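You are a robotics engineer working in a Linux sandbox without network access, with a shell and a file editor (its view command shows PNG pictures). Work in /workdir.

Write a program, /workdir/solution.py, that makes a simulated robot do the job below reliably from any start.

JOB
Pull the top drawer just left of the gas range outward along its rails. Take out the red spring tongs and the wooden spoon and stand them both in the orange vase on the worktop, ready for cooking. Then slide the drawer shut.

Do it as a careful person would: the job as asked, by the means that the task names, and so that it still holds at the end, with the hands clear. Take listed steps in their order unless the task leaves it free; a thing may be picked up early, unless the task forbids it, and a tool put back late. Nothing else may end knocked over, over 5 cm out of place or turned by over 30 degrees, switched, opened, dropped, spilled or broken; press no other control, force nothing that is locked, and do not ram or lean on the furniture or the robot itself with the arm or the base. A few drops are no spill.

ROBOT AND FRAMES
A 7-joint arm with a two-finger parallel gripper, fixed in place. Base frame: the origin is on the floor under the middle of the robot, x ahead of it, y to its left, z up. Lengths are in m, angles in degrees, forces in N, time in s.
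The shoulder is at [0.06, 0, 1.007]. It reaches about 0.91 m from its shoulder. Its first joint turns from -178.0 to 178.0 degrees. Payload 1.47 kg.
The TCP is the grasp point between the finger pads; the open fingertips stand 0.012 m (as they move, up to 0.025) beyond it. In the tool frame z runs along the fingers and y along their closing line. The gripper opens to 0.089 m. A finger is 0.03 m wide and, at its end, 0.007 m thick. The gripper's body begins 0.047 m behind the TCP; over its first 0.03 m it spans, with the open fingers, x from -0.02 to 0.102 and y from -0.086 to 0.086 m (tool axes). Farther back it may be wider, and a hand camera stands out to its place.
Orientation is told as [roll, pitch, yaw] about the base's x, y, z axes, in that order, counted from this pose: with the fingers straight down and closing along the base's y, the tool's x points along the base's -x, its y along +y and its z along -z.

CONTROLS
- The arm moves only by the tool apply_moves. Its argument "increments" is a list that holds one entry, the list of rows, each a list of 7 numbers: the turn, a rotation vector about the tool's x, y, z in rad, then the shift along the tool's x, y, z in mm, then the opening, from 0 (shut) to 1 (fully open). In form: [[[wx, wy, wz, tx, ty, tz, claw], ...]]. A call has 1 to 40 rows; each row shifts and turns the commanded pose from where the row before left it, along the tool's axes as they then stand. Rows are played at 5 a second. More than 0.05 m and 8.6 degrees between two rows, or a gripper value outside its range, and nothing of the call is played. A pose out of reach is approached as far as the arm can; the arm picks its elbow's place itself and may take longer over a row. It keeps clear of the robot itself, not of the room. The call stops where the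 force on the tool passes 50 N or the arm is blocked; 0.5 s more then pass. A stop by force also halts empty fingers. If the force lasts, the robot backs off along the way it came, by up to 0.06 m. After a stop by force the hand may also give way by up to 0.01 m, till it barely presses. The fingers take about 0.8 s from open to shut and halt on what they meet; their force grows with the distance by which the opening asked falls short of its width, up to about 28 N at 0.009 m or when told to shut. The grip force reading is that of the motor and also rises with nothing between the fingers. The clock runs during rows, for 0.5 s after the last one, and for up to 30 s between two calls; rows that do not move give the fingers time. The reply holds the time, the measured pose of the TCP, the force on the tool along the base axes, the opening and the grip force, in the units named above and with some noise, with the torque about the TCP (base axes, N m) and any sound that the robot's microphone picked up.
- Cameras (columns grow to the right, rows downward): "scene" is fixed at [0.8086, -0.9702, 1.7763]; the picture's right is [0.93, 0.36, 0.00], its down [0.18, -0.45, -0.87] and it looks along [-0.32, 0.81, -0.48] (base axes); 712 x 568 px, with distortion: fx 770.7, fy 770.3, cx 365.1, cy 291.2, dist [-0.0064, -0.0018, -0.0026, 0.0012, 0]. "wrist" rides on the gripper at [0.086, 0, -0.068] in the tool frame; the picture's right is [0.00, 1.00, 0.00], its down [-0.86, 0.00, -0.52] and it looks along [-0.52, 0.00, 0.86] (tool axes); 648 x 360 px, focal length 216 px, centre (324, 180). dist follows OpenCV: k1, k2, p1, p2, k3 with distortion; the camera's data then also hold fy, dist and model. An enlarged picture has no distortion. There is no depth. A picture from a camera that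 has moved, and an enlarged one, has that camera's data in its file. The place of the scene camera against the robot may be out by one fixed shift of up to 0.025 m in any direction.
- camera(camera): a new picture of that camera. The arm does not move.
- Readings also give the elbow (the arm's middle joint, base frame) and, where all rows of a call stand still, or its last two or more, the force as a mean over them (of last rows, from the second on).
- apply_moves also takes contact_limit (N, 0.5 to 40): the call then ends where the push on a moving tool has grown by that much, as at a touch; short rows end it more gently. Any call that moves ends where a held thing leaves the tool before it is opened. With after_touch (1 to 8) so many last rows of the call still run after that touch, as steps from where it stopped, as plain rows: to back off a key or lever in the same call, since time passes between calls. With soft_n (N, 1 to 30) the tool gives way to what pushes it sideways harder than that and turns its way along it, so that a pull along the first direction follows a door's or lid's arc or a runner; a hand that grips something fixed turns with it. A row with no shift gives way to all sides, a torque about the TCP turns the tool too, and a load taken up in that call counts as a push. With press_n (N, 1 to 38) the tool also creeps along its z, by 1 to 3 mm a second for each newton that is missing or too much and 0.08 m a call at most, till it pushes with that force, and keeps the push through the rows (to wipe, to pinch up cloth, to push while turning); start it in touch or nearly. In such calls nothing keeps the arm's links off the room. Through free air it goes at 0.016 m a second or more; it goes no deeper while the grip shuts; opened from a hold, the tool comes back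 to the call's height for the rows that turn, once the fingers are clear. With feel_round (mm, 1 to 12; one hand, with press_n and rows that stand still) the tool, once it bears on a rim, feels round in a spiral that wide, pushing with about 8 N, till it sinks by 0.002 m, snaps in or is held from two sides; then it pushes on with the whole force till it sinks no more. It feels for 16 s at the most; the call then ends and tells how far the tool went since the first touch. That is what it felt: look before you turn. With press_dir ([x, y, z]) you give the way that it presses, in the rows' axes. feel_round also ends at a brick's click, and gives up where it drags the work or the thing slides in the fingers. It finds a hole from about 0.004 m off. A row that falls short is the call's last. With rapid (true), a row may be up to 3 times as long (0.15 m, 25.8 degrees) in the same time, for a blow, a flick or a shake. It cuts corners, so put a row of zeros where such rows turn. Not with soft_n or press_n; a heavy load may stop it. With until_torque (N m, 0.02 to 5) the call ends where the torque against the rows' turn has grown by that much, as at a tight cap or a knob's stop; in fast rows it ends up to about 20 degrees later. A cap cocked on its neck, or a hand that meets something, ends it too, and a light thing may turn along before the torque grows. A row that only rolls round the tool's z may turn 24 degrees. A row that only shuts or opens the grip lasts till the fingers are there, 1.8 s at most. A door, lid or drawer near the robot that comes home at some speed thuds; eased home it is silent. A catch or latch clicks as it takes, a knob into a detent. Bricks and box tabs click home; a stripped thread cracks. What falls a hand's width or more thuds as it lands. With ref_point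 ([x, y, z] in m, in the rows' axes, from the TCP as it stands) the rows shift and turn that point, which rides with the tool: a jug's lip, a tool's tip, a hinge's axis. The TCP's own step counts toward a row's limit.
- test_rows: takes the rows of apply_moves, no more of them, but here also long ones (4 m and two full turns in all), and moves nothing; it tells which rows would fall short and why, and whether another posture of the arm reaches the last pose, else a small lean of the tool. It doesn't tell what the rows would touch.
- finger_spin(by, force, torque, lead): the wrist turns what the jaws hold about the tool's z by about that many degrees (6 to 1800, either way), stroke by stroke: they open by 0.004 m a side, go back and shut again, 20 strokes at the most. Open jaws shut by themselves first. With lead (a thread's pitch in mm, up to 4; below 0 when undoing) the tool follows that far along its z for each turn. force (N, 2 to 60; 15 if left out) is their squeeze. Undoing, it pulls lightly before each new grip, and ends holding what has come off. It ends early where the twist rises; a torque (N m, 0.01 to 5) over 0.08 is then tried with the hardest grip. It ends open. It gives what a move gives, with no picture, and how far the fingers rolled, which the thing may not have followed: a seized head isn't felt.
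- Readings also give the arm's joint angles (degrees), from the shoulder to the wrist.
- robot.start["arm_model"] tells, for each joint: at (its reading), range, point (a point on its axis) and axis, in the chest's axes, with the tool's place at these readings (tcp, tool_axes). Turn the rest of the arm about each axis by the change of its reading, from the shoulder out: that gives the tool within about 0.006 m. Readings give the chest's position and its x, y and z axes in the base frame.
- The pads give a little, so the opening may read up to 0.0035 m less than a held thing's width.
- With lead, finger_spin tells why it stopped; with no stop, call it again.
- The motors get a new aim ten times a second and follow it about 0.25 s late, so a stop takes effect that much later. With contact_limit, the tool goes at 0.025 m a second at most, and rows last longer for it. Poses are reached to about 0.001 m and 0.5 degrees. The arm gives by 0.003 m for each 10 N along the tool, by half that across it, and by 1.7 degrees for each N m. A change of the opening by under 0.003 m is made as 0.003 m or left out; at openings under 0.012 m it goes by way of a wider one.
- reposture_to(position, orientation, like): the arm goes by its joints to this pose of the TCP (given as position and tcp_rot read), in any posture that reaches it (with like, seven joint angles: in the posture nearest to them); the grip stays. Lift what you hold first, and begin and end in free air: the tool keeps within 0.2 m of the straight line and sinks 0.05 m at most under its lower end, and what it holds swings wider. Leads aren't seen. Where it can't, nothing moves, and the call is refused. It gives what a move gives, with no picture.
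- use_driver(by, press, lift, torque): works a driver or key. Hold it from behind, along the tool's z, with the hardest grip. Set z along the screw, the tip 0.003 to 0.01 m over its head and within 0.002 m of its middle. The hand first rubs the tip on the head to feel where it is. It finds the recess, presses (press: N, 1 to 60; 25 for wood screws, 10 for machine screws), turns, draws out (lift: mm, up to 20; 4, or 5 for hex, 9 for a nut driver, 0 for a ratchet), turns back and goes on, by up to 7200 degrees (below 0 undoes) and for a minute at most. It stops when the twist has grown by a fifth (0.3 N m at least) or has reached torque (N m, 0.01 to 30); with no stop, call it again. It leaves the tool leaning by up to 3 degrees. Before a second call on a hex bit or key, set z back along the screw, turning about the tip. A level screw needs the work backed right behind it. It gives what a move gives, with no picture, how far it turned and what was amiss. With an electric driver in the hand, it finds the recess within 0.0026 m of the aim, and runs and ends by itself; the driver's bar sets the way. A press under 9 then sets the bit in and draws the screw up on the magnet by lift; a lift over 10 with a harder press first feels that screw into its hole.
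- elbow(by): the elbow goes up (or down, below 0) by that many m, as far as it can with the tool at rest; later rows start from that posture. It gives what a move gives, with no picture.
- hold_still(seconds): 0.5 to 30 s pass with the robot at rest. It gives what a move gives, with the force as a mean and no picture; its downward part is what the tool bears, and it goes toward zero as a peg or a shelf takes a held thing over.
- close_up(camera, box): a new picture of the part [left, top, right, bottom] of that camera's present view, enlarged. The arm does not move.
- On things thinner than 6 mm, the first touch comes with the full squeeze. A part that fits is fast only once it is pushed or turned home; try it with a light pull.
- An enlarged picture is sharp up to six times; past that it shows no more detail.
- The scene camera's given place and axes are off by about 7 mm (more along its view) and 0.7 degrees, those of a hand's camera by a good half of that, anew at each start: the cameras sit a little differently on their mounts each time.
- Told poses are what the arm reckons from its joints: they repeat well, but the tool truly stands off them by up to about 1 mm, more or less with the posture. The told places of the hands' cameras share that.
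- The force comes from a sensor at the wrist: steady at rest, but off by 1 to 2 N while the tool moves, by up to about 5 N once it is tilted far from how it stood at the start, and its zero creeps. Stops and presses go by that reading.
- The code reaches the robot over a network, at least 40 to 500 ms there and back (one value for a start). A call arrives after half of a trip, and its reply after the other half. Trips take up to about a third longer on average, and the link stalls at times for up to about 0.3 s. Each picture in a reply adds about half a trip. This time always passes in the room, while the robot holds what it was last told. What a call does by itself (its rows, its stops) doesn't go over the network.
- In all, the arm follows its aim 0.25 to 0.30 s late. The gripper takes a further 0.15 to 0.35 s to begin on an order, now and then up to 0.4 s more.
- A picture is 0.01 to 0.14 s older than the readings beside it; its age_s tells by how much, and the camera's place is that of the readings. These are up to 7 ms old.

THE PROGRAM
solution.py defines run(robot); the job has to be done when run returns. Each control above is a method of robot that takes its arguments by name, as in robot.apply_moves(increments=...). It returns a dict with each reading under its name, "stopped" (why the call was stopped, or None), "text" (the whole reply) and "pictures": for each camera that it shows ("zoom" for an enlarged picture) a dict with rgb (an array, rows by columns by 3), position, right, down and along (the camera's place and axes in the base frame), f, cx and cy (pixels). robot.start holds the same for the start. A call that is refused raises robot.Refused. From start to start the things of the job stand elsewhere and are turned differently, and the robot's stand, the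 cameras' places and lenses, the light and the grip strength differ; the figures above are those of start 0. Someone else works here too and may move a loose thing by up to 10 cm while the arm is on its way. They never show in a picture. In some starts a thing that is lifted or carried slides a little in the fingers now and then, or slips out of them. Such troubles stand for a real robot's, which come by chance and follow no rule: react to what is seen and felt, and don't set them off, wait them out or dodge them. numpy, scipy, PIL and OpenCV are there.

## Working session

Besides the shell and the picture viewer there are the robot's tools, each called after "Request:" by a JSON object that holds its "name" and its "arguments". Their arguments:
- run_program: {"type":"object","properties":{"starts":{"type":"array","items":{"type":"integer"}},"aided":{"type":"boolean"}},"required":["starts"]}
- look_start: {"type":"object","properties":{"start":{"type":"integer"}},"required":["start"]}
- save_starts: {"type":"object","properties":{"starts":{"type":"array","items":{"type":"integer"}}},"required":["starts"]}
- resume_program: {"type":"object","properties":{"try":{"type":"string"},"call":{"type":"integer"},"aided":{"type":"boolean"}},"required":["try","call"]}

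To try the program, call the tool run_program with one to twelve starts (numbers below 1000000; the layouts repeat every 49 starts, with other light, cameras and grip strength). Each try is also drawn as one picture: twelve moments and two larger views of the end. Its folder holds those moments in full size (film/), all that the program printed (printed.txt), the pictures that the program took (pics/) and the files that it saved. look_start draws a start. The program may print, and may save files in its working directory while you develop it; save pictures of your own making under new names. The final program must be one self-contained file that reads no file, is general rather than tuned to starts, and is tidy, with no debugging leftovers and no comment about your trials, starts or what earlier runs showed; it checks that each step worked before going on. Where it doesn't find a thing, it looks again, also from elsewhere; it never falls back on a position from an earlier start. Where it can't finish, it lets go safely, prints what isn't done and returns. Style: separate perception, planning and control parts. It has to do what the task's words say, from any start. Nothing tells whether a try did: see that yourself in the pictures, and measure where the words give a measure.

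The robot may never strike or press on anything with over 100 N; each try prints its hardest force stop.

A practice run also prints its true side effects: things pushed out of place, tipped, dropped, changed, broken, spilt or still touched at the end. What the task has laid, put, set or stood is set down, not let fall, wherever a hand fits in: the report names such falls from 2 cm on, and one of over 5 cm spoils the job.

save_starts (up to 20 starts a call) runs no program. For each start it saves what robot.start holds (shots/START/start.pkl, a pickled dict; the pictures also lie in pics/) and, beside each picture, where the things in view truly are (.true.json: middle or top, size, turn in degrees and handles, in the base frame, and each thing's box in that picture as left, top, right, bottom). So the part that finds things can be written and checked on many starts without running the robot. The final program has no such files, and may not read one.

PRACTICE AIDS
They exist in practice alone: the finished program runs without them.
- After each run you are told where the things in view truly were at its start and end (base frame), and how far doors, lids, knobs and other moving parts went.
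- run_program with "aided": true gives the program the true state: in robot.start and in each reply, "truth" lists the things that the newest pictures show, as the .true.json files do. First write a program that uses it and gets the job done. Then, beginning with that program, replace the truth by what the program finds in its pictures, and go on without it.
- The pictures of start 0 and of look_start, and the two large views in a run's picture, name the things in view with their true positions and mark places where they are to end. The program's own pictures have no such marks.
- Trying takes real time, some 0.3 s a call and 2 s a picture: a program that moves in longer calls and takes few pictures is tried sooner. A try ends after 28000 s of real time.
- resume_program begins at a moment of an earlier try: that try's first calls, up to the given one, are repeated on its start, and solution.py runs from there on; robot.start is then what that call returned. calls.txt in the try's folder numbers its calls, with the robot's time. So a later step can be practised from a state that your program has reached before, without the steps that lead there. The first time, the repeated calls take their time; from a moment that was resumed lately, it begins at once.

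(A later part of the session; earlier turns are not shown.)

```bash
cd /workdir && cat src/70_job.py
```

```text
# ======================================================================
# Control: the job
# ======================================================================

class Job:
    """The steps of the job, each with its checks and its way of recovering."""

    def __init__(self, robot):
        self.hand = Hand(robot)
        self.cameras = Cameras(robot, self.hand)
        self.home = self.hand.q
        self.kitchen = self.motion = None

    # ------------------------------------------------------------------ moving about

    def insist(self, went_well, complaint=None):
        if not went_well:
            raise Mishap(complaint or self.hand.stopped)

    def go_to(self, posture):
        way = self.motion.route(self.hand.q, posture, hand_shape(self.hand.width))
        self.insist(way, "there is no clear way")
        self.insist(self.hand.swing(way))

    def rest_of(self, way):
        """The poses of a way that are still ahead of the tool."""
        nearest = int(np.argmin([np.linalg.norm(pose.p - self.hand.pose.p) for pose in way]))
        return way[min(nearest + 1, len(way) - 1):]

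    def finish_way(self, way):
        """Goes on to the end of a way, whatever stopped the hand before."""
        return any(self.hand.glide(self.rest_of(way), step=0.02) for _ in range(2))

    def tour(self, lookouts):
        """Takes the hand camera to each of the lookouts that it can reach, pausing there."""
        for eyes, points in lookouts:
            frame = self.kitchen.frame
            way = plan_view(self.motion, self.hand.q, frame.to_base(eyes), frame.to_base(points), self.hand.width)
            if way and self.hand.swing(way):
                yield

    def withdraw(self):
        """Takes the hand back to where it started, clear of everything."""
        try:
            self.go_to(self.home)
        except Mishap as mishap:
            print("The arm stays where it is:", mishap)

    # ------------------------------------------------------------------ finding things

    def survey(self):
        """Finds the furniture and the vase: roughly from afar, then exactly from over the worktop's corner."""
        for angle in np.radians([0, -35, 35]):
            if angle:
                self.hand.swing([self.hand.q, self.home + angle * np.eye(7)[0]])
            views = [self.cameras.scene(), self.cameras.wrist()]
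            vase = next((vase for vase in map(find_vase, views) if vase is not None), None)
            if vase is not None:
                self.kitchen = Kitchen(find_kitchen(views, vase)[0], vase, doubt=0.05)
                self.motion = Motion(self.hand.arm, self.kitchen, views[0].camera.p)
                if self.measure_kitchen():
                    self.cameras.scene_offset = scene_camera_offset(views[0], self.kitchen.vase)
                    return
                self.withdraw()
        raise Trouble("the worktop with the vase was not found")

    def measure_kitchen(self):
        kitchen, lookouts = self.kitchen, corner_lookouts(self.kitchen)
        vase_seen = edges_seen = False
        for _ in self.tour(lookouts):
            calibrated = self.cameras.calibrate_wrist()
            view = self.cameras.wrist()
            vase, match = fit_vase(view, kitchen.vase, 0.1)
            if match > 0.5:
                kitchen.vase, vase_seen = vase, True
            view.cover_vase(kitchen.vase)
            place, clarity = fit_kitchen(view, kitchen.place, 0.06)
            if clarity.min() > 0.4:
                kitchen.move_to(place)
                kitchen.doubt, edges_seen = 0.0, True
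                if calibrated and match > 0.5 and kitchen.frame.to_local(view.camera.p)[0] > 0.025:
                    break
        return vase_seen and edges_seen

    def track_vase(self, view):
        """Follows the vase in a picture; tells how far it has moved, or None if it does not show."""
        vase, match = fit_vase(view, self.kitchen.vase, 0.01)
        if match < 0.5:
            vase, match = fit_vase(view, self.kitchen.vase, 0.12)
        if match < 0.5:
            return None
        moved = np.linalg.norm(vase - self.kitchen.vase)
        if moved > 0.004:
            self.kitchen.move_vase(vase)
        return moved

    def look_over(self, support, wanted):
        """Notes what lies in the drawer or on the worktop, looking from more places while something is missing."""
        kitchen = self.kitchen
        before = {name: thing for name, thing in kitchen.lying.items() if thing.support == support}
        elsewhere = (set(kitchen.lying) - set(before) - {wanted.name}) | set(kitchen.standing)
        if support == "floor":
            kinds, lookouts = (TONGS, SPOON, TURNER), drawer_lookouts(kitchen)
        else:
            kinds, lookouts = (TONGS, SPOON), worktop_lookouts(kitchen, before.get(wanted.name))
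        kinds = [kind for kind in kinds if kind.name not in elsewhere]
        needed = {kind.name for kind in kinds if support == "floor" or kind is wanted}
        views, found = [], {}
        for _ in self.tour(lookouts):
            views.append(self.cameras.wrist())
            if support == "floor":
                kitchen.pull = measure_pull(views[-1], kitchen, 0.03) or kitchen.pull
            views[-1].cover_kitchen(kitchen)
            found = find_each(kinds, views, lambda views, kind: find_lying(views, kind, kitchen, support))
            if needed <= set(found) or (wanted.name in found and len(views) > 1):
                break
        if wanted.name in before:
            del kitchen.lying[wanted.name]
        kitchen.lying.update(found)
        return found.get(wanted.name)

    def find(self, kind):
        """The utensil as it lies now: looked for first where it was last, then everywhere else."""
        self.track_vase(self.cameras.scene(self.kitchen.vase))
        self.hand.set_width(FULL_OPENING)
        last = self.kitchen.lying.get(kind.name)
        for support in ("worktop", "floor") if last and last.support == "worktop" else ("floor", "worktop"):
            thing = self.look_over(support, kind)
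            if thing:
                return thing
        raise Trouble(f"the {kind.name} cannot be found")

    def check_vase(self):
        """Notes how the utensils that were stood in the vase stand now, and forgets any that is not there."""
        kitchen, found = self.kitchen, {}
        kinds = [kind for kind in (TONGS, SPOON) if kind.name in kitchen.standing]
        self.hand.set_width(FULL_OPENING)
        views = []
        for _ in self.tour(vase_lookouts(kitchen, self.hand.arm.shoulder)):
            pair = [self.cameras.scene(kitchen.vase), self.cameras.wrist()]
            if self.track_vase(pair[0]) is None:
                self.track_vase(pair[1])
            for view in pair:
                view.cover_vase(kitchen.vase)
            views += pair
            found = find_each(kinds, views, lambda views, kind: find_standing(views, kind, kitchen.vase))
            if len(found) == len(kinds):
                break
        if views:
            kitchen.standing = found

    # ------------------------------------------------------------------ the drawer

    def open_drawer(self):
        self.slide_drawer(min(DRAWER_TRAVEL - 0.01, widest_pull(self.kitchen, 0.004)))
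        if self.kitchen.pull < 0.08:
            raise Trouble("the drawer would not open")

    def shut_drawer(self):
        self.slide_drawer(0.0)
        if self.kitchen.pull > 0:
            raise Trouble("the drawer would not shut")

    def slide_drawer(self, goal):
        """Slides the drawer to the goal by its handle, or by its front board where the handle is out of reach."""
        kitchen, hand = self.kitchen, self.hand
        for _ in range(6):
            if abs(kitchen.pull - goal) <= (0.015 if goal else 0):
                return
            plans = [plan_slide(self.motion, hand.q, bar_grips(kitchen), BAR_OPENING, goal, ("bar",))]
            if not plans[0] or abs(plans[0].goal - goal) > 0.01:
                plans.append(plan_slide(self.motion, hand.q, front_grips(kitchen), FRONT_OPENING, goal, ("front",)))
            plan = min(filter(None, plans), key=lambda plan: abs(plan.goal - goal), default=None)
            try:
                self.insist(plan, "no grip is within reach")
                self.slide_once(plan)
            except Mishap as mishap:
                print("The drawer:", mishap)

    def slide_once(self, plan):
        kitchen, hand = self.kitchen, self.hand
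        hand.set_width(plan.opening)
        self.go_to(plan.posture)
        try:
            self.insist(hand.glide([plan.grip.backed(0.03)], step=0.02) and hand.glide([plan.grip], contact_limit=8))
            hand.set_width(0)
            self.insist(0.007 < hand.width < plan.opening - 0.012, "it is not between the fingers")
            start, gripped = kitchen.pull, hand.pose
            lag = 0.004 * np.sign(plan.goal - start)
            slid = hand.glide([gripped.shifted((start - (plan.goal or 0.02) - lag) * kitchen.u)], step=0.016)
            home = slid and plan.goal == 0 and self.press_home()
            kitchen.pull = max(start + (gripped.p - hand.pose.p) @ kitchen.u - lag, 0.001)
            if home and kitchen.pull < 0.015:
                kitchen.pull = 0.0
        finally:
            hand.set_width(plan.opening)
            hand.glide([hand.pose.backed(0.07)])

    def press_home(self):
        """Eases the drawer in till it stops; True once a harder push takes it no farther."""
        hand = self.hand
        for attempt, force in enumerate((10, 16, 24, 32)):
            before = hand.pose.p
            stopped = not hand.shift(0.035 * self.kitchen.u, step=0.004, contact_limit=force)
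            if attempt and stopped and (hand.pose.p - before) @ self.kitchen.u < 0.003:
                return True
        return False

    # ------------------------------------------------------------------ the utensils

    def bring_to_vase(self, kind):
        """Moves the utensil, by as many grips as that takes, till it is seen standing in the vase."""
        planner, unplanned = UtensilPlanner(self.motion, kind), 0
        for _ in range(12):
            thing = self.find(kind)
            move = planner.next_move(self.hand.q, thing)
            if not move:
                unplanned += 1
                if unplanned == 2:
                    raise Trouble(f"no grip on the {kind.name} is within reach")
                continue
            try:
                self.carry_out(thing, move)
            except Mishap as mishap:
                print(f"The {kind.name}: {mishap}")
                planner.shun(move.grip)
                if self.hand.holding:
                    self.set_aside(thing, move.grip)
            if kind.name in self.kitchen.standing:
                return
        raise Trouble(f"the {kind.name} would not go into the vase")

    def carry_out(self, thing, move):
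        self.take(thing, move)
        if not move.carry:
            return self.drag(move)
        self.lift(thing, move)
        if move.laid:
            return self.lay(move)
        self.stand(thing.kind, move)
        self.check_vase()
        self.insist(thing.kind.name in self.kitchen.standing, "it does not stand in the vase")

    def take(self, thing, move):
        """Goes down to the utensil till the fingertips touch what it lies on, and closes the jaws."""
        hand, grip, way = self.hand, move.grip, move.pick.way_in
        hand.set_width(grip.opening)
        self.go_to(move.pick.first)
        self.insist(self.motion.can_follow(hand.q, way + move.pick.way_out, hand_shape(grip.opening)),
                    "the arm cannot follow the way")
        self.aim(thing, grip)
        try:
            self.insist(hand.glide(way[:-2], contact_limit=10))
            aside = self.aim(thing, grip)
            down = [pose.shifted(aside) for pose in way[-3:]]
            hand.glide([*down, down[-1].shifted(-0.005 * UP)], contact_limit=3)
            self.insist(hand.pose.p[2] < down[-1].p[2] + 0.005, "the fingers met something on their way down")
            hand.shift(0.0006 * UP)
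            hand.set_width(0)
            self.check_hold(grip)
        except Mishap:
            hand.set_width(grip.opening)
            self.finish_way(way[::-1])
            raise
        del self.kitchen.lying[thing.kind.name]

    def aim(self, thing, grip):
        """Checks that the utensil still lies where it was seen, and tells the shift that centres the jaws on it."""
        view, tongs = self.cameras.wrist(), self.kitchen.lying.get(TONGS.name)
        view.cover_kitchen(self.kitchen)
        if tongs and thing.kind is not TONGS:
            view.cover_tongs(tongs.pose)
        place = np.array([np.clip(grip.tool.p[0], 0, thing.kind.length), 0, 0])
        sighting = fit_lying(Matcher(thing.kind, [view]), thing, 0.008, place[0])
        if sighting.shown < 16:
            return np.zeros(3)
        along, across, _ = thing.pose.to_local(sighting.pose.to_base(place)) - place
        turned = np.linalg.norm(turn_between(thing.pose.R, sighting.pose.R))
        self.insist(sighting.sure and abs(along) < 0.018 and abs(across) < 0.008 and turned < 0.07,
                    "it does not lie where it was seen")
        aside = across * thing.pose.R[:, 1]
        return aside if grip_gap(self.motion, Thing(thing.kind, thing.pose.shifted(aside)), grip) > 0.002 else aside / 3

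    def check_hold(self, grip):
        self.insist(0.4 * grip.width < self.hand.width < 1.3 * grip.width + 0.004, "it is not between the fingers")

    def let_go(self, grip, laid, way_out):
        self.hand.set_width(grip.opening)
        self.finish_way(way_out)
        self.kitchen.lying[laid.kind.name] = laid

    def drag(self, move):
        self.hand.glide([pose.shifted(0.002 * UP) for pose in move.pick.way_out[1:]], contact_limit=8)
        self.let_go(move.grip, move.laid, move.pick.way_out + move.put.way_out)

    def lift(self, thing, move):
        """Lifts the utensil into free air; if it is caught on the way, puts it back."""
        hand, way = self.hand, move.pick.way_out
        if hand.glide(way[1:], contact_limit=10):
            return self.check_hold(move.grip)
        reason = hand.stopped
        hand.rest(0.5)
        if hand.holding:
            hand.glide(self.rest_of(way[::-1]), contact_limit=6)
            self.let_go(move.grip, thing, move.pick.way_in[::-1])
        else:
            self.finish_way(way)
        raise Mishap(reason)

    def carry(self, move):
        self.insist(self.hand.swing([self.hand.q, *move.carry[1:]]))
        self.insist(self.hand.holding, "it is not between the fingers")

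    def lay(self, move):
        hand, way = self.hand, move.put.way_in
        self.carry(move)
        self.insist(self.motion.can_follow(hand.q, way, hand_shape(move.grip.width)), "the arm cannot follow the way")
        if hand.glide(way[:-2], step=0.02):
            hand.glide([*way[-2:], way[-1].shifted(-0.008 * UP)], contact_limit=5)
        if hand.holding and hand.pose.p[2] > way[-1].p[2] + 0.015:
            self.finish_way(way[::-1])
            raise Mishap("something is in the way of laying it down")
        self.let_go(move.grip, move.laid, move.put.way_out)

    def held_now(self, kind, grip, scene):
        """The grip with the utensil's pose in it as the cameras show that."""
        tool, views = self.hand.pose, [scene, self.cameras.wrist()]
        for view in views:
            view.cover_kitchen(self.kitchen)
        sighting = fit_held(views, kind, tool, grip.held)
        if not sighting.sure:
            return grip
        held = tool.inverse().carry(sighting.pose)
        return grip._replace(held=held, tool=held.inverse())

    def set_aside(self, thing, grip):
        """Lays a utensil that is still in the hand on the worktop."""
        for _ in range(3):
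            seen = self.held_now(thing.kind, grip, self.cameras.scene(self.kitchen.vase))
            move = next(filter(None, (lay_held(self.motion, self.hand.q, thing, option) for option in (seen, grip))), None)
            try:
                self.insist(move, "there is no place to lay it")
                return self.lay(move)
            except Mishap as mishap:
                print(f"The {thing.kind.name}: {mishap}")
                if not self.hand.holding:
                    return
        raise Trouble(f"the {thing.kind.name} could not be laid down")

    def stand(self, kind, move):
        """Stands the held utensil in the vase, planning anew after each try that does not reach its floor."""
        gripped, self.kitchen.snags = move.grip, np.zeros((0, 4))
        for attempt in range(6):
            grip, done = self.try_to_stand(kind, move, gripped, 0.016 if attempt < 3 else 0.035)
            if done:
                return
            move = stand_held(self.motion, self.hand.q, kind, grip)
            self.insist(move, "it cannot be stood in the vase as it is held")
        raise Mishap("it does not reach the vase's floor")

    def try_to_stand(self, kind, move, gripped, tolerance):
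        """One try at the vase; tells the grip as it was last seen, and whether the utensil was left standing."""
        hand, kitchen, grip, planned_vase = self.hand, self.kitchen, move.grip, self.kitchen.vase
        self.carry(move)
        way = move.put.way_in
        moved = self.track_vase(self.cameras.scene(kitchen.vase))
        if (moved or 0) > 0.015 or not self.motion.can_follow(hand.q, way, hand_shape(grip.width)):
            return grip, False
        for _ in range(3):
            self.insist(hand.glide(self.rest_of(way[:HOVER_STEP + 1]), step=0.02))
            scene = self.cameras.scene(kitchen.vase)
            self.track_vase(scene)
            grip = self.held_now(kind, gripped, scene)
            way = [tool.carry(move.grip.held).shifted(kitchen.vase - planned_vase).carry(grip.held.inverse())
                   for tool in move.put.way_in]
            if not (self.motion.path_gap(way, hand_shape(grip.width)) > 0
                    and self.motion.can_follow(hand.q, way[HOVER_STEP:], hand_shape(grip.width))):
                return grip, False
            if np.linalg.norm(way[HOVER_STEP].to_base(grip.held.p) - hand.pose.to_base(grip.held.p)) < 0.01:
                break
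        last = way[-1].carry(grip.held)
        hand.glide([*way[HOVER_STEP:], way[-1].shifted(-0.015 * last.R[:, 0])], contact_limit=3)
        self.insist(hand.holding, "it is not between the fingers")
        grip = self.held_now(kind, gripped, self.cameras.scene(kitchen.vase))
        standing = hand.pose.carry(grip.held)
        passing = standing.p + standing.R[:, 0] * (VASE_NECK_Z - standing.p[2]) / standing.R[2, 0]
        if standing.p[2] < VASE_FLOOR_Z + tolerance and np.linalg.norm((passing - kitchen.vase)[:2]) < 0.033:
            hand.set_width(release_opening(kind, grip))
            kitchen.standing[kind.name] = Thing(kind, standing)
            away = move.put.way_out
            self.finish_way([hand.pose.shifted(pose.p - away[0].p) for pose in away])
            return grip, True
        kitchen.snags = np.vstack([kitchen.snags, [*standing.p, 0.008]])
        self.insist(self.finish_way(way[::-1]))
        return grip, False


def run(robot):
    job, undone = Job(robot), []

    def attempt(step, *arguments):
        try:
            step(*arguments)
            return True
        except Trouble as trouble:
            undone.append(str(trouble))
            return False

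    if attempt(job.survey):
        if attempt(job.open_drawer):
            for kind in (TONGS, SPOON):
                attempt(job.bring_to_vase, kind)
        attempt(job.shut_drawer)
        job.withdraw()
    print("Not done: " + "; ".join(undone) if undone else "Done: both utensils stand in the vase and the drawer is shut.")
```

```bash
cd /workdir && cat src/30_view.py src/34_things.py
```

```text
# ======================================================================
# Perception: pictures
# ======================================================================

def search(score, spans, steps, rounds=4):
    """The numbers within plus or minus the spans that score best, found on ever finer grids, and their score."""
    steps = np.array(steps, float)
    reach = np.round(np.array(spans) / steps)
    best = np.zeros(len(steps))
    for _ in range(rounds):
        axes = [np.arange(-count, count + 1) * step for count, step in zip(reach, steps)]
        trials = best + np.stack(np.meshgrid(*axes), -1).reshape(-1, len(steps))
        scores = np.concatenate([score(part) for part in np.array_split(trials, len(trials) // 500 + 1)])
        best, steps, reach = trials[np.argmax(scores)], steps / 2.5, np.minimum(reach, 2)
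    return best, scores.max()


def ramp(values, low, high):
    return np.clip((values - low) / (high - low), 0, 1)


def box_corners(low, high):
    return np.array(list(product(*zip(low, high))), float)


class View:
    """A picture with its camera, and how deep each pixel sees before something known is in the way."""

    def __init__(self, picture, tool=None, width=None):
        self.rgb = np.asarray(picture["rgb"])
        axes = np.column_stack([picture["right"], picture["down"], picture["along"]])
        self.camera = Pose(np.array(picture["position"], float), Rotation.from_matrix(axes).as_matrix())
        self.focal = np.array([picture["f"], picture.get("fy", picture["f"])], float)
        self.centre = np.array([picture["cx"], picture["cy"]], float) - 0.5
        self.dist = np.array(picture.get("dist", np.zeros(5)), float)
        self.size = np.array(self.rgb.shape[1::-1])
        self.tool, self.width = tool, width
        self.depth = np.full(self.rgb.shape[:2], np.inf, np.float32)

    def correct(self, error):
        """Puts the camera where it truly is: shifted along its own axes and rolled about its line of sight."""
        self.camera = self.camera.carry(Pose(error[:3], turn(error[3] * UP)))

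    def project(self, points):
        """Pixels and depths of the points; those behind the camera land far outside the picture."""
        local = self.camera.to_local(points)
        flat = local[..., :2] / np.maximum(local[..., 2:], 1e-4)
        if self.dist.any():
            k1, k2, p1, p2, k3 = self.dist
            x, y = np.moveaxis(np.clip(flat, -2, 2), -1, 0)
            square = x * x + y * y
            scale = 1 + square * (k1 + square * (k2 + square * k3))
            flat = np.stack([x * scale + 2 * p1 * x * y + p2 * (square + 2 * x * x),
                             y * scale + 2 * p2 * x * y + p1 * (square + 2 * y * y)], -1)
        return np.where(local[..., 2:] > 1e-3, flat * self.focal + self.centre, -1e4), local[..., 2]

    def rays(self, pixels):
        """The way that each pixel's ray goes for one unit of depth."""
        flat = (np.asarray(pixels, float) - self.centre) / self.focal
        return np.concatenate([flat, np.ones_like(flat[..., :1])], -1) @ self.camera.R.T

    def sample(self, image, points):
        """The image's values at the points, and which points the picture shows."""
        pixels, depths = self.project(points)
        inside = ((pixels >= 0) & (pixels <= self.size - 1)).all(-1)
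        x, y = np.moveaxis(np.clip(pixels, 0, self.size - 1), -1, 0)
        values = ndimage.map_coordinates(image, [y, x], order=1, mode="nearest")
        return values, inside & (depths < self.depth[(y + 0.5).astype(int), (x + 0.5).astype(int)])

    def cover_hull(self, corners, depth=None):
        """Notes what a small convex body hides."""
        pixels, depths = self.project(corners)
        if (depths > 0.004).sum() > 2:
            patch = np.zeros(self.depth.shape, np.uint8)
            cv2.fillConvexPoly(patch, cv2.convexHull(np.round(pixels[depths > 0.004]).astype(np.int32)), 1)
            np.minimum(self.depth, depths.min() if depth is None else depth, out=self.depth, where=patch > 0)

    def cover_spheres(self, spheres):
        circle = np.array([heading(angle) for angle in np.arange(10) * np.pi / 5])
        for *centre, radius in spheres:
            self.cover_hull(centre + radius * circle @ tool_axes(centre - self.camera.p, [0.3, 0.2, 1]).T)

    def cover_boxes(self, frame, boxes):
        """Notes what boxes hide, which are told in the frame's axes."""
        rays = self.rays(np.stack(np.meshgrid(*map(np.arange, self.size)), -1)) @ frame.R + 1e-9
        for box in boxes:
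            low, high = (np.array(box) - frame.to_local(self.camera.p))[:, None, None] / rays
            enters, leaves = np.minimum(low, high).max(-1), np.maximum(low, high).min(-1)
            np.minimum(self.depth, enters, out=self.depth, where=(enters < leaves) & (enters > 0))

    def cover_hand(self):
        for corners in finger_hulls(self.width):
            self.cover_hull(self.tool.to_base(corners))

    def cover_tongs(self, pose):
        """Leaves out the pixels of the tongs, whose arms could be taken for the spoon's handle."""
        for side in (-1, 1):
            corners = box_corners((0, -0.005, -0.012), (TONGS.length, 0.005, 0.012))
            corners[:, 1] += side * tongs_spread(corners[:, 0])
            self.cover_hull(pose.to_base(corners), 0.0)

    def cover_vase(self, vase):
        """Leaves out the vase's pixels, against which nothing red or wooden can be told."""
        rings = np.array([[vase + (radius + 0.004) * heading(angle) + height * UP for angle in np.arange(16) * np.pi / 8]
                          for height, radius in VASE_PROFILE])
        for lower, upper in zip(rings, rings[1:]):
            self.cover_hull(np.vstack([lower, upper]), 0.0)

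    def cover_kitchen(self, kitchen):
        self.cover_boxes(kitchen.frame, [((WORKTOP_EDGE_U, WORKTOP_END_V, FRONT_TOP_Z), (0.7, 1.5, WORKTOP_Z))])
        self.cover_boxes(kitchen.frame.shifted(-kitchen.pull * kitchen.u), DRAWER_PARTS["front"] + DRAWER_PARTS["walls"])
        self.cover_vase(kitchen.vase)
        if TONGS.name in kitchen.standing:
            self.cover_tongs(kitchen.standing[TONGS.name].pose)

    @cached_property
    def grey(self):
        return cv2.GaussianBlur(self.rgb.mean(2).astype(np.float32), (0, 0), 0.7)

    @cached_property
    def logs(self):
        """The logarithms of red, green and blue, whose differences do not change with the light's strength."""
        return np.log(cv2.GaussianBlur(self.rgb.astype(np.float32), (0, 0), 0.6) + 5).transpose(2, 0, 1)

    @cached_property
    def warmth(self):
        """How much redder than green each pixel is, beyond what the picture's white surfaces are."""
        red, green, blue = self.logs
        return red - green - np.median((red - green)[blue >= np.percentile(blue, 85)])

    @cached_property
    def orange(self):
        return ramp(self.warmth, 0.14, 0.36) * ramp(self.grey, 12, 25)


def finger_hulls(width):
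    """Corners, in the tool frame, of the bodies that the hand camera sees of its own gripper."""
    half, tip = width / 2, fingertip_reach(width)
    hulls = [box_corners((-0.04, -0.04, -0.056), (0.0375, 0.04, -0.0495))]
    for side in (-1, 1):
        hulls += [box_corners((-0.016, half, tip - 0.046), (0.016, half + 0.008, tip + 0.001)) * [1, side, 1],
                  box_corners((-0.016, half + 0.002, tip - 0.046), (0.017, half + 0.012, tip - 0.018)) * [1, side, 1],
                  box_corners((-0.016, half + 0.003, tip - 0.075), (0.02, half + 0.022, tip - 0.037)) * [1, side, 1],
                  box_corners((-0.016, half + 0.003, tip - 0.075), (0.02, half + 0.04, tip - 0.052)) * [1, side, 1]]
    return hulls


@lru_cache(maxsize=None)
def blank_view(width):
    """What the hand camera could see, in the tool's frame."""
    right, down, along = WRIST_AXES.T
    view = View({"rgb": np.zeros((*WRIST_SIZE[::-1], 3), np.uint8), "position": CAMERA_PLACE,
                 "right": right, "down": down, "along": along,
                 "f": 1.08 * WRIST_FOCAL, "cx": WRIST_SIZE[0] / 2, "cy": WRIST_SIZE[1] / 2},
                Pose(np.zeros(3), np.eye(3)), width)
    view.cover_hand()
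    return view


def shown_share(tool, points, width):
    """How many of the points the hand camera would show with the tool at this pose."""
    view = blank_view(round(width, 2))
    return view.sample(view.depth, tool.to_local(points))[1].mean()


class Outline(NamedTuple):
    """Points along edges, each with the direction to the edge's lighter side."""
    points: np.ndarray
    sides: np.ndarray

    @classmethod
    def of(cls, *edges):
        """From edges given as first point, last point, number of points and direction."""
        return cls(np.vstack([np.linspace(first, last, count) for first, last, count, _ in edges]),
                   np.vstack([np.tile(unit(side), (count, 1)) for _, _, count, side in edges]))

    def flanks(self, reach):
        return np.array([self.points + reach * self.sides, self.points - reach * self.sides])


def contrast(view, image, flanks):
    """How much lighter the image is on the first of flanks[..., 2, point] than on the second; 0 where unseen."""
    values, shown = view.sample(image, flanks)
    return (values[..., 0, :] - values[..., 1, :]) * shown.all(-2), shown.all(-2)


def finger_outline(width):
    half, tip = width / 2 + 0.0005, fingertip_reach(width) - 0.0002
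    near, far, back = 0.015, -0.015, half + 0.0065
    one = Outline.of(((near, half + 0.002, tip), (near, back - 0.001, tip), 6, (0, 0, 1)),
                     ((near - 0.004, half, tip), (far + 0.005, half, tip), 8, (0, -1, 0)),
                     ((far, half, tip - 0.006), (far, half, tip - 0.03), 8, (0, -1, 0)),
                     ((near, back, tip - 0.002), (near, back, tip - 0.015), 6, (0, 1, 0)))
    return Outline(*(np.vstack([part, part * [1, -1, 1]]) for part in one))


def hand_camera_error(views):
    """The hand camera's shift (in its own axes) and roll on its mount, from where it sees the fingers.

    Also tells how clearly the fainter of the two fingers stands out.
    """
    def steps(errors):
        total = 0
        for view in views:
            told = view.camera.to_local(view.tool.to_base(finger_outline(view.width).flanks(0.0005)))
            seen = told - errors[:, None, None, :3]
            seen = seen - errors[:, 3, None, None, None] * np.cross(UP, seen)
            total = total + contrast(view, view.grey, view.camera.to_base(seen))[0]
        return total.reshape(len(errors), 2, -1).mean(-1)

    def score(errors):
        return np.sqrt(np.maximum(steps(errors), 0) + 5).sum(1) * (1 - 150 * (errors ** 2).sum(1))

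    error = search(score, [0.011, 0.011, 0.012, 0], [0.0007, 0.0007, 0.002, 1], 1)[0]
    error = error + search(lambda changes: score(error + changes), [0.001, 0.001, 0.002, 0.018], [0.0005, 0.0005, 0.001, 0.006])[0]
    return error, steps(error[None]).min()


# ======================================================================
# Perception: the utensils
# ======================================================================

class Looks(NamedTuple):
    """How a utensil is told in a picture.

    Its coloured parts are ribs (x, y, half its width, half its height) and ends (x, y, way outward, weight).
    The colour is a function of the logarithms of red, green and blue that is higher on it than around it.
    """
    ribs: np.ndarray
    ends: np.ndarray
    colour: object
    step: float


def spoon_looks():
    handle = [(x, 0, 0.0058, 0.0058) for x in np.arange(0.012, 0.21, 0.008)]
    bowl = [(x, 0, 0.024 * np.sqrt(1 - ((x - 0.258) / 0.042) ** 2), 0.005) for x in np.arange(0.224, 0.295, 0.007)]
    return Looks(np.array(handle + bowl), np.array([(0.0, 0, -1, 4), (0.299, 0, 1, 3)]),
                 lambda red, green, blue: red - (green + blue) / 2 - 3 * ramp(red - green, 0.8, 1.3), 0.15)


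def tongs_looks():
    arm = [(x, 0.0022, 0.008) for x in np.arange(0.05, 0.18, 0.009)]
    paddle = [(x, 0.002, 0.012) for x in np.arange(0.235, 0.275, 0.006)]
    ribs = [(x, side * tongs_spread(x), *halves) for x, *halves in arm + paddle for side in (-1, 1)]
    ends = [(x, side * tongs_spread(x), way, 1.5) for x, way in ((0.184, 1), (0.228, -1), (0.28, 1)) for side in (-1, 1)]
    return Looks(np.array(ribs + [(0.006, 0, 0.007, 0.003), (0.0225, 0, 0.008, 0.009)]), np.array(ends + [(0.0, 0, -1, 3)]),
                 lambda red, green, blue: red - green, 0.45)


def turner_looks():
    ribs = ([(x, 0, 0.010, 0.008) for x in np.arange(0.015, 0.12, 0.008)]
            + [(x, 0, 0.0045, 0.003) for x in np.arange(0.13, 0.225, 0.012)]
            + [(x, 0, 0.036, 0.002) for x in np.arange(0.25, 0.32, 0.008)])
    return Looks(np.array(ribs), np.array([(-0.002, 0, -1, 4), (0.326, 0, 1, 2)]),
                 lambda red, green, blue: blue - 1.5 * red, 0.35)


LOOKS = {SPOON.name: spoon_looks(), TONGS.name: tongs_looks(), TURNER.name: turner_looks()}


class Matcher:
    """Scores poses of one kind of utensil against pictures."""

    def __init__(self, kind, views):
        self.kind, self.looks, self.views = kind, LOOKS[kind.name], views
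        self.images = [self.looks.colour(*view.logs) for view in views]

    def _marks(self, view, image, p, R, slack):
        """For each pose, the weight of the ribs and ends that show clearly, and the weight of those that could."""
        ribs, ends = self.looks.ribs, self.looks.ends
        eye = np.einsum("ni,nij->nj", view.camera.p - p, R)[:, None]
        centres = np.pad(ribs[:, :2], ((0, 0), (0, 1)))
        across = unit(np.cross(eye - centres, [1, 0, 0]))
        half = np.linalg.norm(across[..., 1:] * ribs[:, 2:], axis=-1, keepdims=True)
        slack = max(slack, 1.2 * np.linalg.norm(eye[0, 0] - centres.mean(0)) / view.focal[0])
        pairs = [[centres + side * across * np.maximum(half - slack, 0), centres + side * across * (half + slack)]
                 for side in (-1, 1)]
        tips, outward = np.pad(ends[:, :2], ((0, 0), (0, 1))), 1.3 * slack * np.outer(ends[:, 2], [1, 0, 0])
        pairs.append([np.broadcast_to(tips + sign * outward, (len(p), *tips.shape)) for sign in (-1, 1)])
        flanks = np.stack([np.concatenate(part, 1) for part in zip(*pairs)], 1)
        steps, shown = contrast(view, image, flanks @ R.transpose(0, 2, 1)[:, None] + p[:, None, None])
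        left, right, tip = np.split(np.tanh(steps / self.looks.step), [len(ribs), 2 * len(ribs)], 1)
        left_shown, right_shown, tip_shown = np.split(shown, [len(ribs), 2 * len(ribs)], 1)
        squareness = 1 - unit(eye - np.vstack([centres, tips]))[..., 0] ** 2
        weights = squareness * np.hstack([2.0 * (left_shown & right_shown), ends[:, 3] * tip_shown])
        clear = np.hstack([np.minimum(left, right) + 0.25 * np.abs(left - right), tip])
        return (weights * clear).sum(1), weights.sum(1)

    def evidence(self, p, R, slack):
        return np.sum([self._marks(view, image, p, R, slack) for view, image in zip(self.views, self.images)], 0)

    def fit(self, posing, spans, steps, doubt=1.0, reach=2):
        """The Sighting that fits best among the poses that posing makes of numbers near zero."""
        spans, steps, best, usual = np.array(spans), np.array(steps), np.zeros(len(spans)), 0.5

        def score(numbers, slack):
            clear, shown = self.evidence(*posing(numbers), slack)
            return clear - usual * shown - doubt * ((numbers / spans) ** 2).sum(1)

        for slack, span, step in ((0.003, spans, steps), (0.0012, reach ** 2 * steps / 2, steps / 2)):
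            best = best + search(lambda changes: score(best + changes, slack), span, step, 2)[0]
            clear, shown = self.evidence(*posing(best[None]), 0.0012)
            usual = 0.85 * clear[0] / max(shown[0], 1)
        p, R = posing(best[None])
        clear, shown = self.evidence(p, R, 0.003)
        return Sighting(Pose(p[0], R[0]), float(clear[0]), float(shown[0]))


class Sighting(NamedTuple):
    pose: Pose
    clear: float
    shown: float

    @property
    def sure(self):
        return self.clear > max(0.45 * self.shown, 8)

    @property
    def merit(self):
        return self.clear - 0.55 * self.shown


def fit_lying(matcher, thing, span, place=None):
    """A lying utensil's pose near the one given, which may shift by the span and turn about a place along it."""
    pivot = np.array([thing.kind.length / 2 if place is None else place, 0, 0])

    def posing(numbers):
        R = turn(numbers[:, 2:] * UP) @ thing.pose.R
        return thing.pose.to_base(pivot + np.pad(numbers[:, :2], ((0, 0), (0, 1)))) - R @ pivot, R

    return matcher.fit(posing, [3 * span, span, 6 * span], [0.004, 0.002, 0.016])


def ridge_marks(maps, shift, step):
    """From -1 to 1, how far each cell of the maps stands out from the two that lie the shift away; 0 where unseen."""
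    marks = 0
    for values, shown in maps:
        sides = np.maximum(np.roll(values, shift, (0, 1)), np.roll(values, -shift, (0, 1)))
        raised = cv2.dilate(ramp(values - sides, 0, step).astype(np.float32), np.ones((3, 3)))
        marks = marks + (2 * raised - 1) * (shown & np.roll(shown, shift, (0, 1)) & np.roll(shown, -shift, (0, 1)))
    return marks


def find_lying(views, kind, kitchen, support):
    """The surest Sighting of a utensil that lies on the drawer's floor or on the worktop, or None."""
    if support == "floor":
        level, low, high = TRAY_FLOOR_Z, (TRAY_U - kitchen.pull, -TRAY_HALF), (0.56 - kitchen.pull, TRAY_HALF)
    else:
        level, low, high = WORKTOP_Z, (-0.1, WORKTOP_END_V - 0.1), (0.62, 0.5)
    cell, matcher = 0.002, Matcher(kind, views)
    cells = np.stack(np.meshgrid(*(np.arange(first - 0.02, last + 0.02, cell) for first, last in zip(low, high))), -1)
    points = kitchen.frame.to_base(np.pad(cells, ((0, 0), (0, 0), (0, 1)), constant_values=level + kind.rest))
    maps = [view.sample(image, points) for view, image in zip(views, matcher.images)]
    ribs = matcher.looks.ribs[matcher.looks.ribs[:, 2] <= 0.01]
    spots = np.vstack([ribs[:, :2], [(-0.012, 0), (-0.02, 0), (-0.028, 0)]]) - (kind.length / 2, 0)
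    weights = np.concatenate([np.ones(len(ribs)), np.full(3, -0.5)])
    flank, reach = max(np.median(ribs[:, 2]) + 0.005, 0.01), int((kind.length / 2 + 0.035) / cell)
    guesses = []
    for angle in np.radians(np.arange(0, 360, 3)):
        axes = turn(angle * UP)[:2, :2]
        marks = ridge_marks(maps, np.round(axes[::-1, 1] * flank / cell).astype(int), matcher.looks.step)
        kernel = np.zeros((2 * reach + 1,) * 2, np.float32)
        columns, rows = np.round(spots @ axes.T / cell).astype(int).T + reach
        np.add.at(kernel, (rows, columns), weights)
        room = np.abs(axes[:, 0]) * (kind.length / 2 - 0.012)
        fits = ((cells > low + room) & (cells < high - room)).all(-1)
        scores = np.where(fits, cv2.filter2D(marks, -1, kernel, borderType=cv2.BORDER_CONSTANT), 0)
        best = np.unravel_index(np.argmax(scores), scores.shape)
        guesses.append((scores[best], angle, points[best]))
    peaks = [guess for before, guess, after in zip(guesses[-1:] + guesses, guesses, guesses[1:] + guesses)
             if guess[0] >= max(before[0], after[0], 2)]
    sightings = [fit_lying(matcher, Thing.lying(kind, middle, kitchen.angle + angle, level), 0.008)
                 for _, angle, middle in sorted(peaks, key=lambda guess: -guess[0])[:5]]
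    return max((sighting for sighting in sightings if sighting.sure), key=lambda sighting: sighting.merit, default=None)


def fit_held(views, kind, tool, held):
    """The Sighting of a utensil that may have slid along the pads, or swivelled between them, since it was gripped."""
    pinch = np.array([0.0, 0.0, held.to_base([np.dot(-held.p, held.R[:, 0]), 0, 0])[2]])

    def posing(numbers):
        slide, sink, swivel = numbers.T[..., None]
        turns = turn(swivel * [0, 1, 0])
        p = pinch + sink * UP + (turns @ (held.p + slide * held.R[:, 0] - pinch)[..., None])[..., 0]
        return tool.to_base(p), tool.R @ turns @ held.R

    return Matcher(kind, views).fit(posing, [0.06, 0.009, 0.5], [0.005, 0.003, 0.025], 4.0)


def disc(radius, step):
    """Points of a square grid that lie within the radius."""
    cells = np.arange(-radius // step, radius // step + 2) * step
    return [(x, y) for x, y in product(cells, cells) if np.hypot(x, y) <= radius]


def standing_poses(vase, numbers):
    """Poses of a utensil in the vase, from its offsets at the neck and at the foot, its foot's rise and its roll."""
    neck = np.column_stack([vase[:2] + numbers[:, :2], np.full(len(numbers), VASE_NECK_Z)])
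    foot = np.column_stack([vase[:2] + numbers[:, 2:4], VASE_FLOOR_Z + numbers[:, 4]])
    axis = unit(neck - foot)
    side = unit(np.cross(axis, [1, 0, 0]))
    return foot, turn(numbers[:, 5:] * axis) @ np.stack([axis, side, np.cross(axis, side)], -1)


def find_standing(views, kind, vase):
    """The Sighting of a utensil that stands in the vase, or None."""
    matcher = Matcher(kind, views)
    rolls = np.radians(np.arange(0, 180, 30 if kind is SPOON else 12))
    trials = np.array([(*neck, *foot, rise, roll) for neck, foot, rise, roll
                       in product(disc(kind.prop + 0.003, 0.006), disc(0.033, 0.009), (0.0, 0.025), rolls)])
    clear, shown = np.concatenate([matcher.evidence(*standing_poses(vase, part), 0.006)
                                   for part in np.array_split(trials, len(trials) // 400)], 1)
    steps = np.array([0.003, 0.003, 0.005, 0.005, 0.008, 0.1])
    sightings = [matcher.fit(lambda numbers: standing_poses(vase, trial + numbers), steps, steps, 0.1, 1)
                 for trial in trials[np.argsort(0.3 * shown - clear)[:4]]]
    return max((sighting for sighting in sightings if sighting.sure), key=lambda sighting: sighting.merit, default=None)


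def find_each(kinds, views, find):
    """The utensils, by name, that the function finds; the tongs' pixels are left out for those after them."""
    things = {}
    for kind in kinds:
        sighting = find(views, kind)
        if sighting:
            things[kind.name] = Thing(kind, sighting.pose)
            for view in views if kind is TONGS else ():
                view.cover_tongs(sighting.pose)
    return things
```

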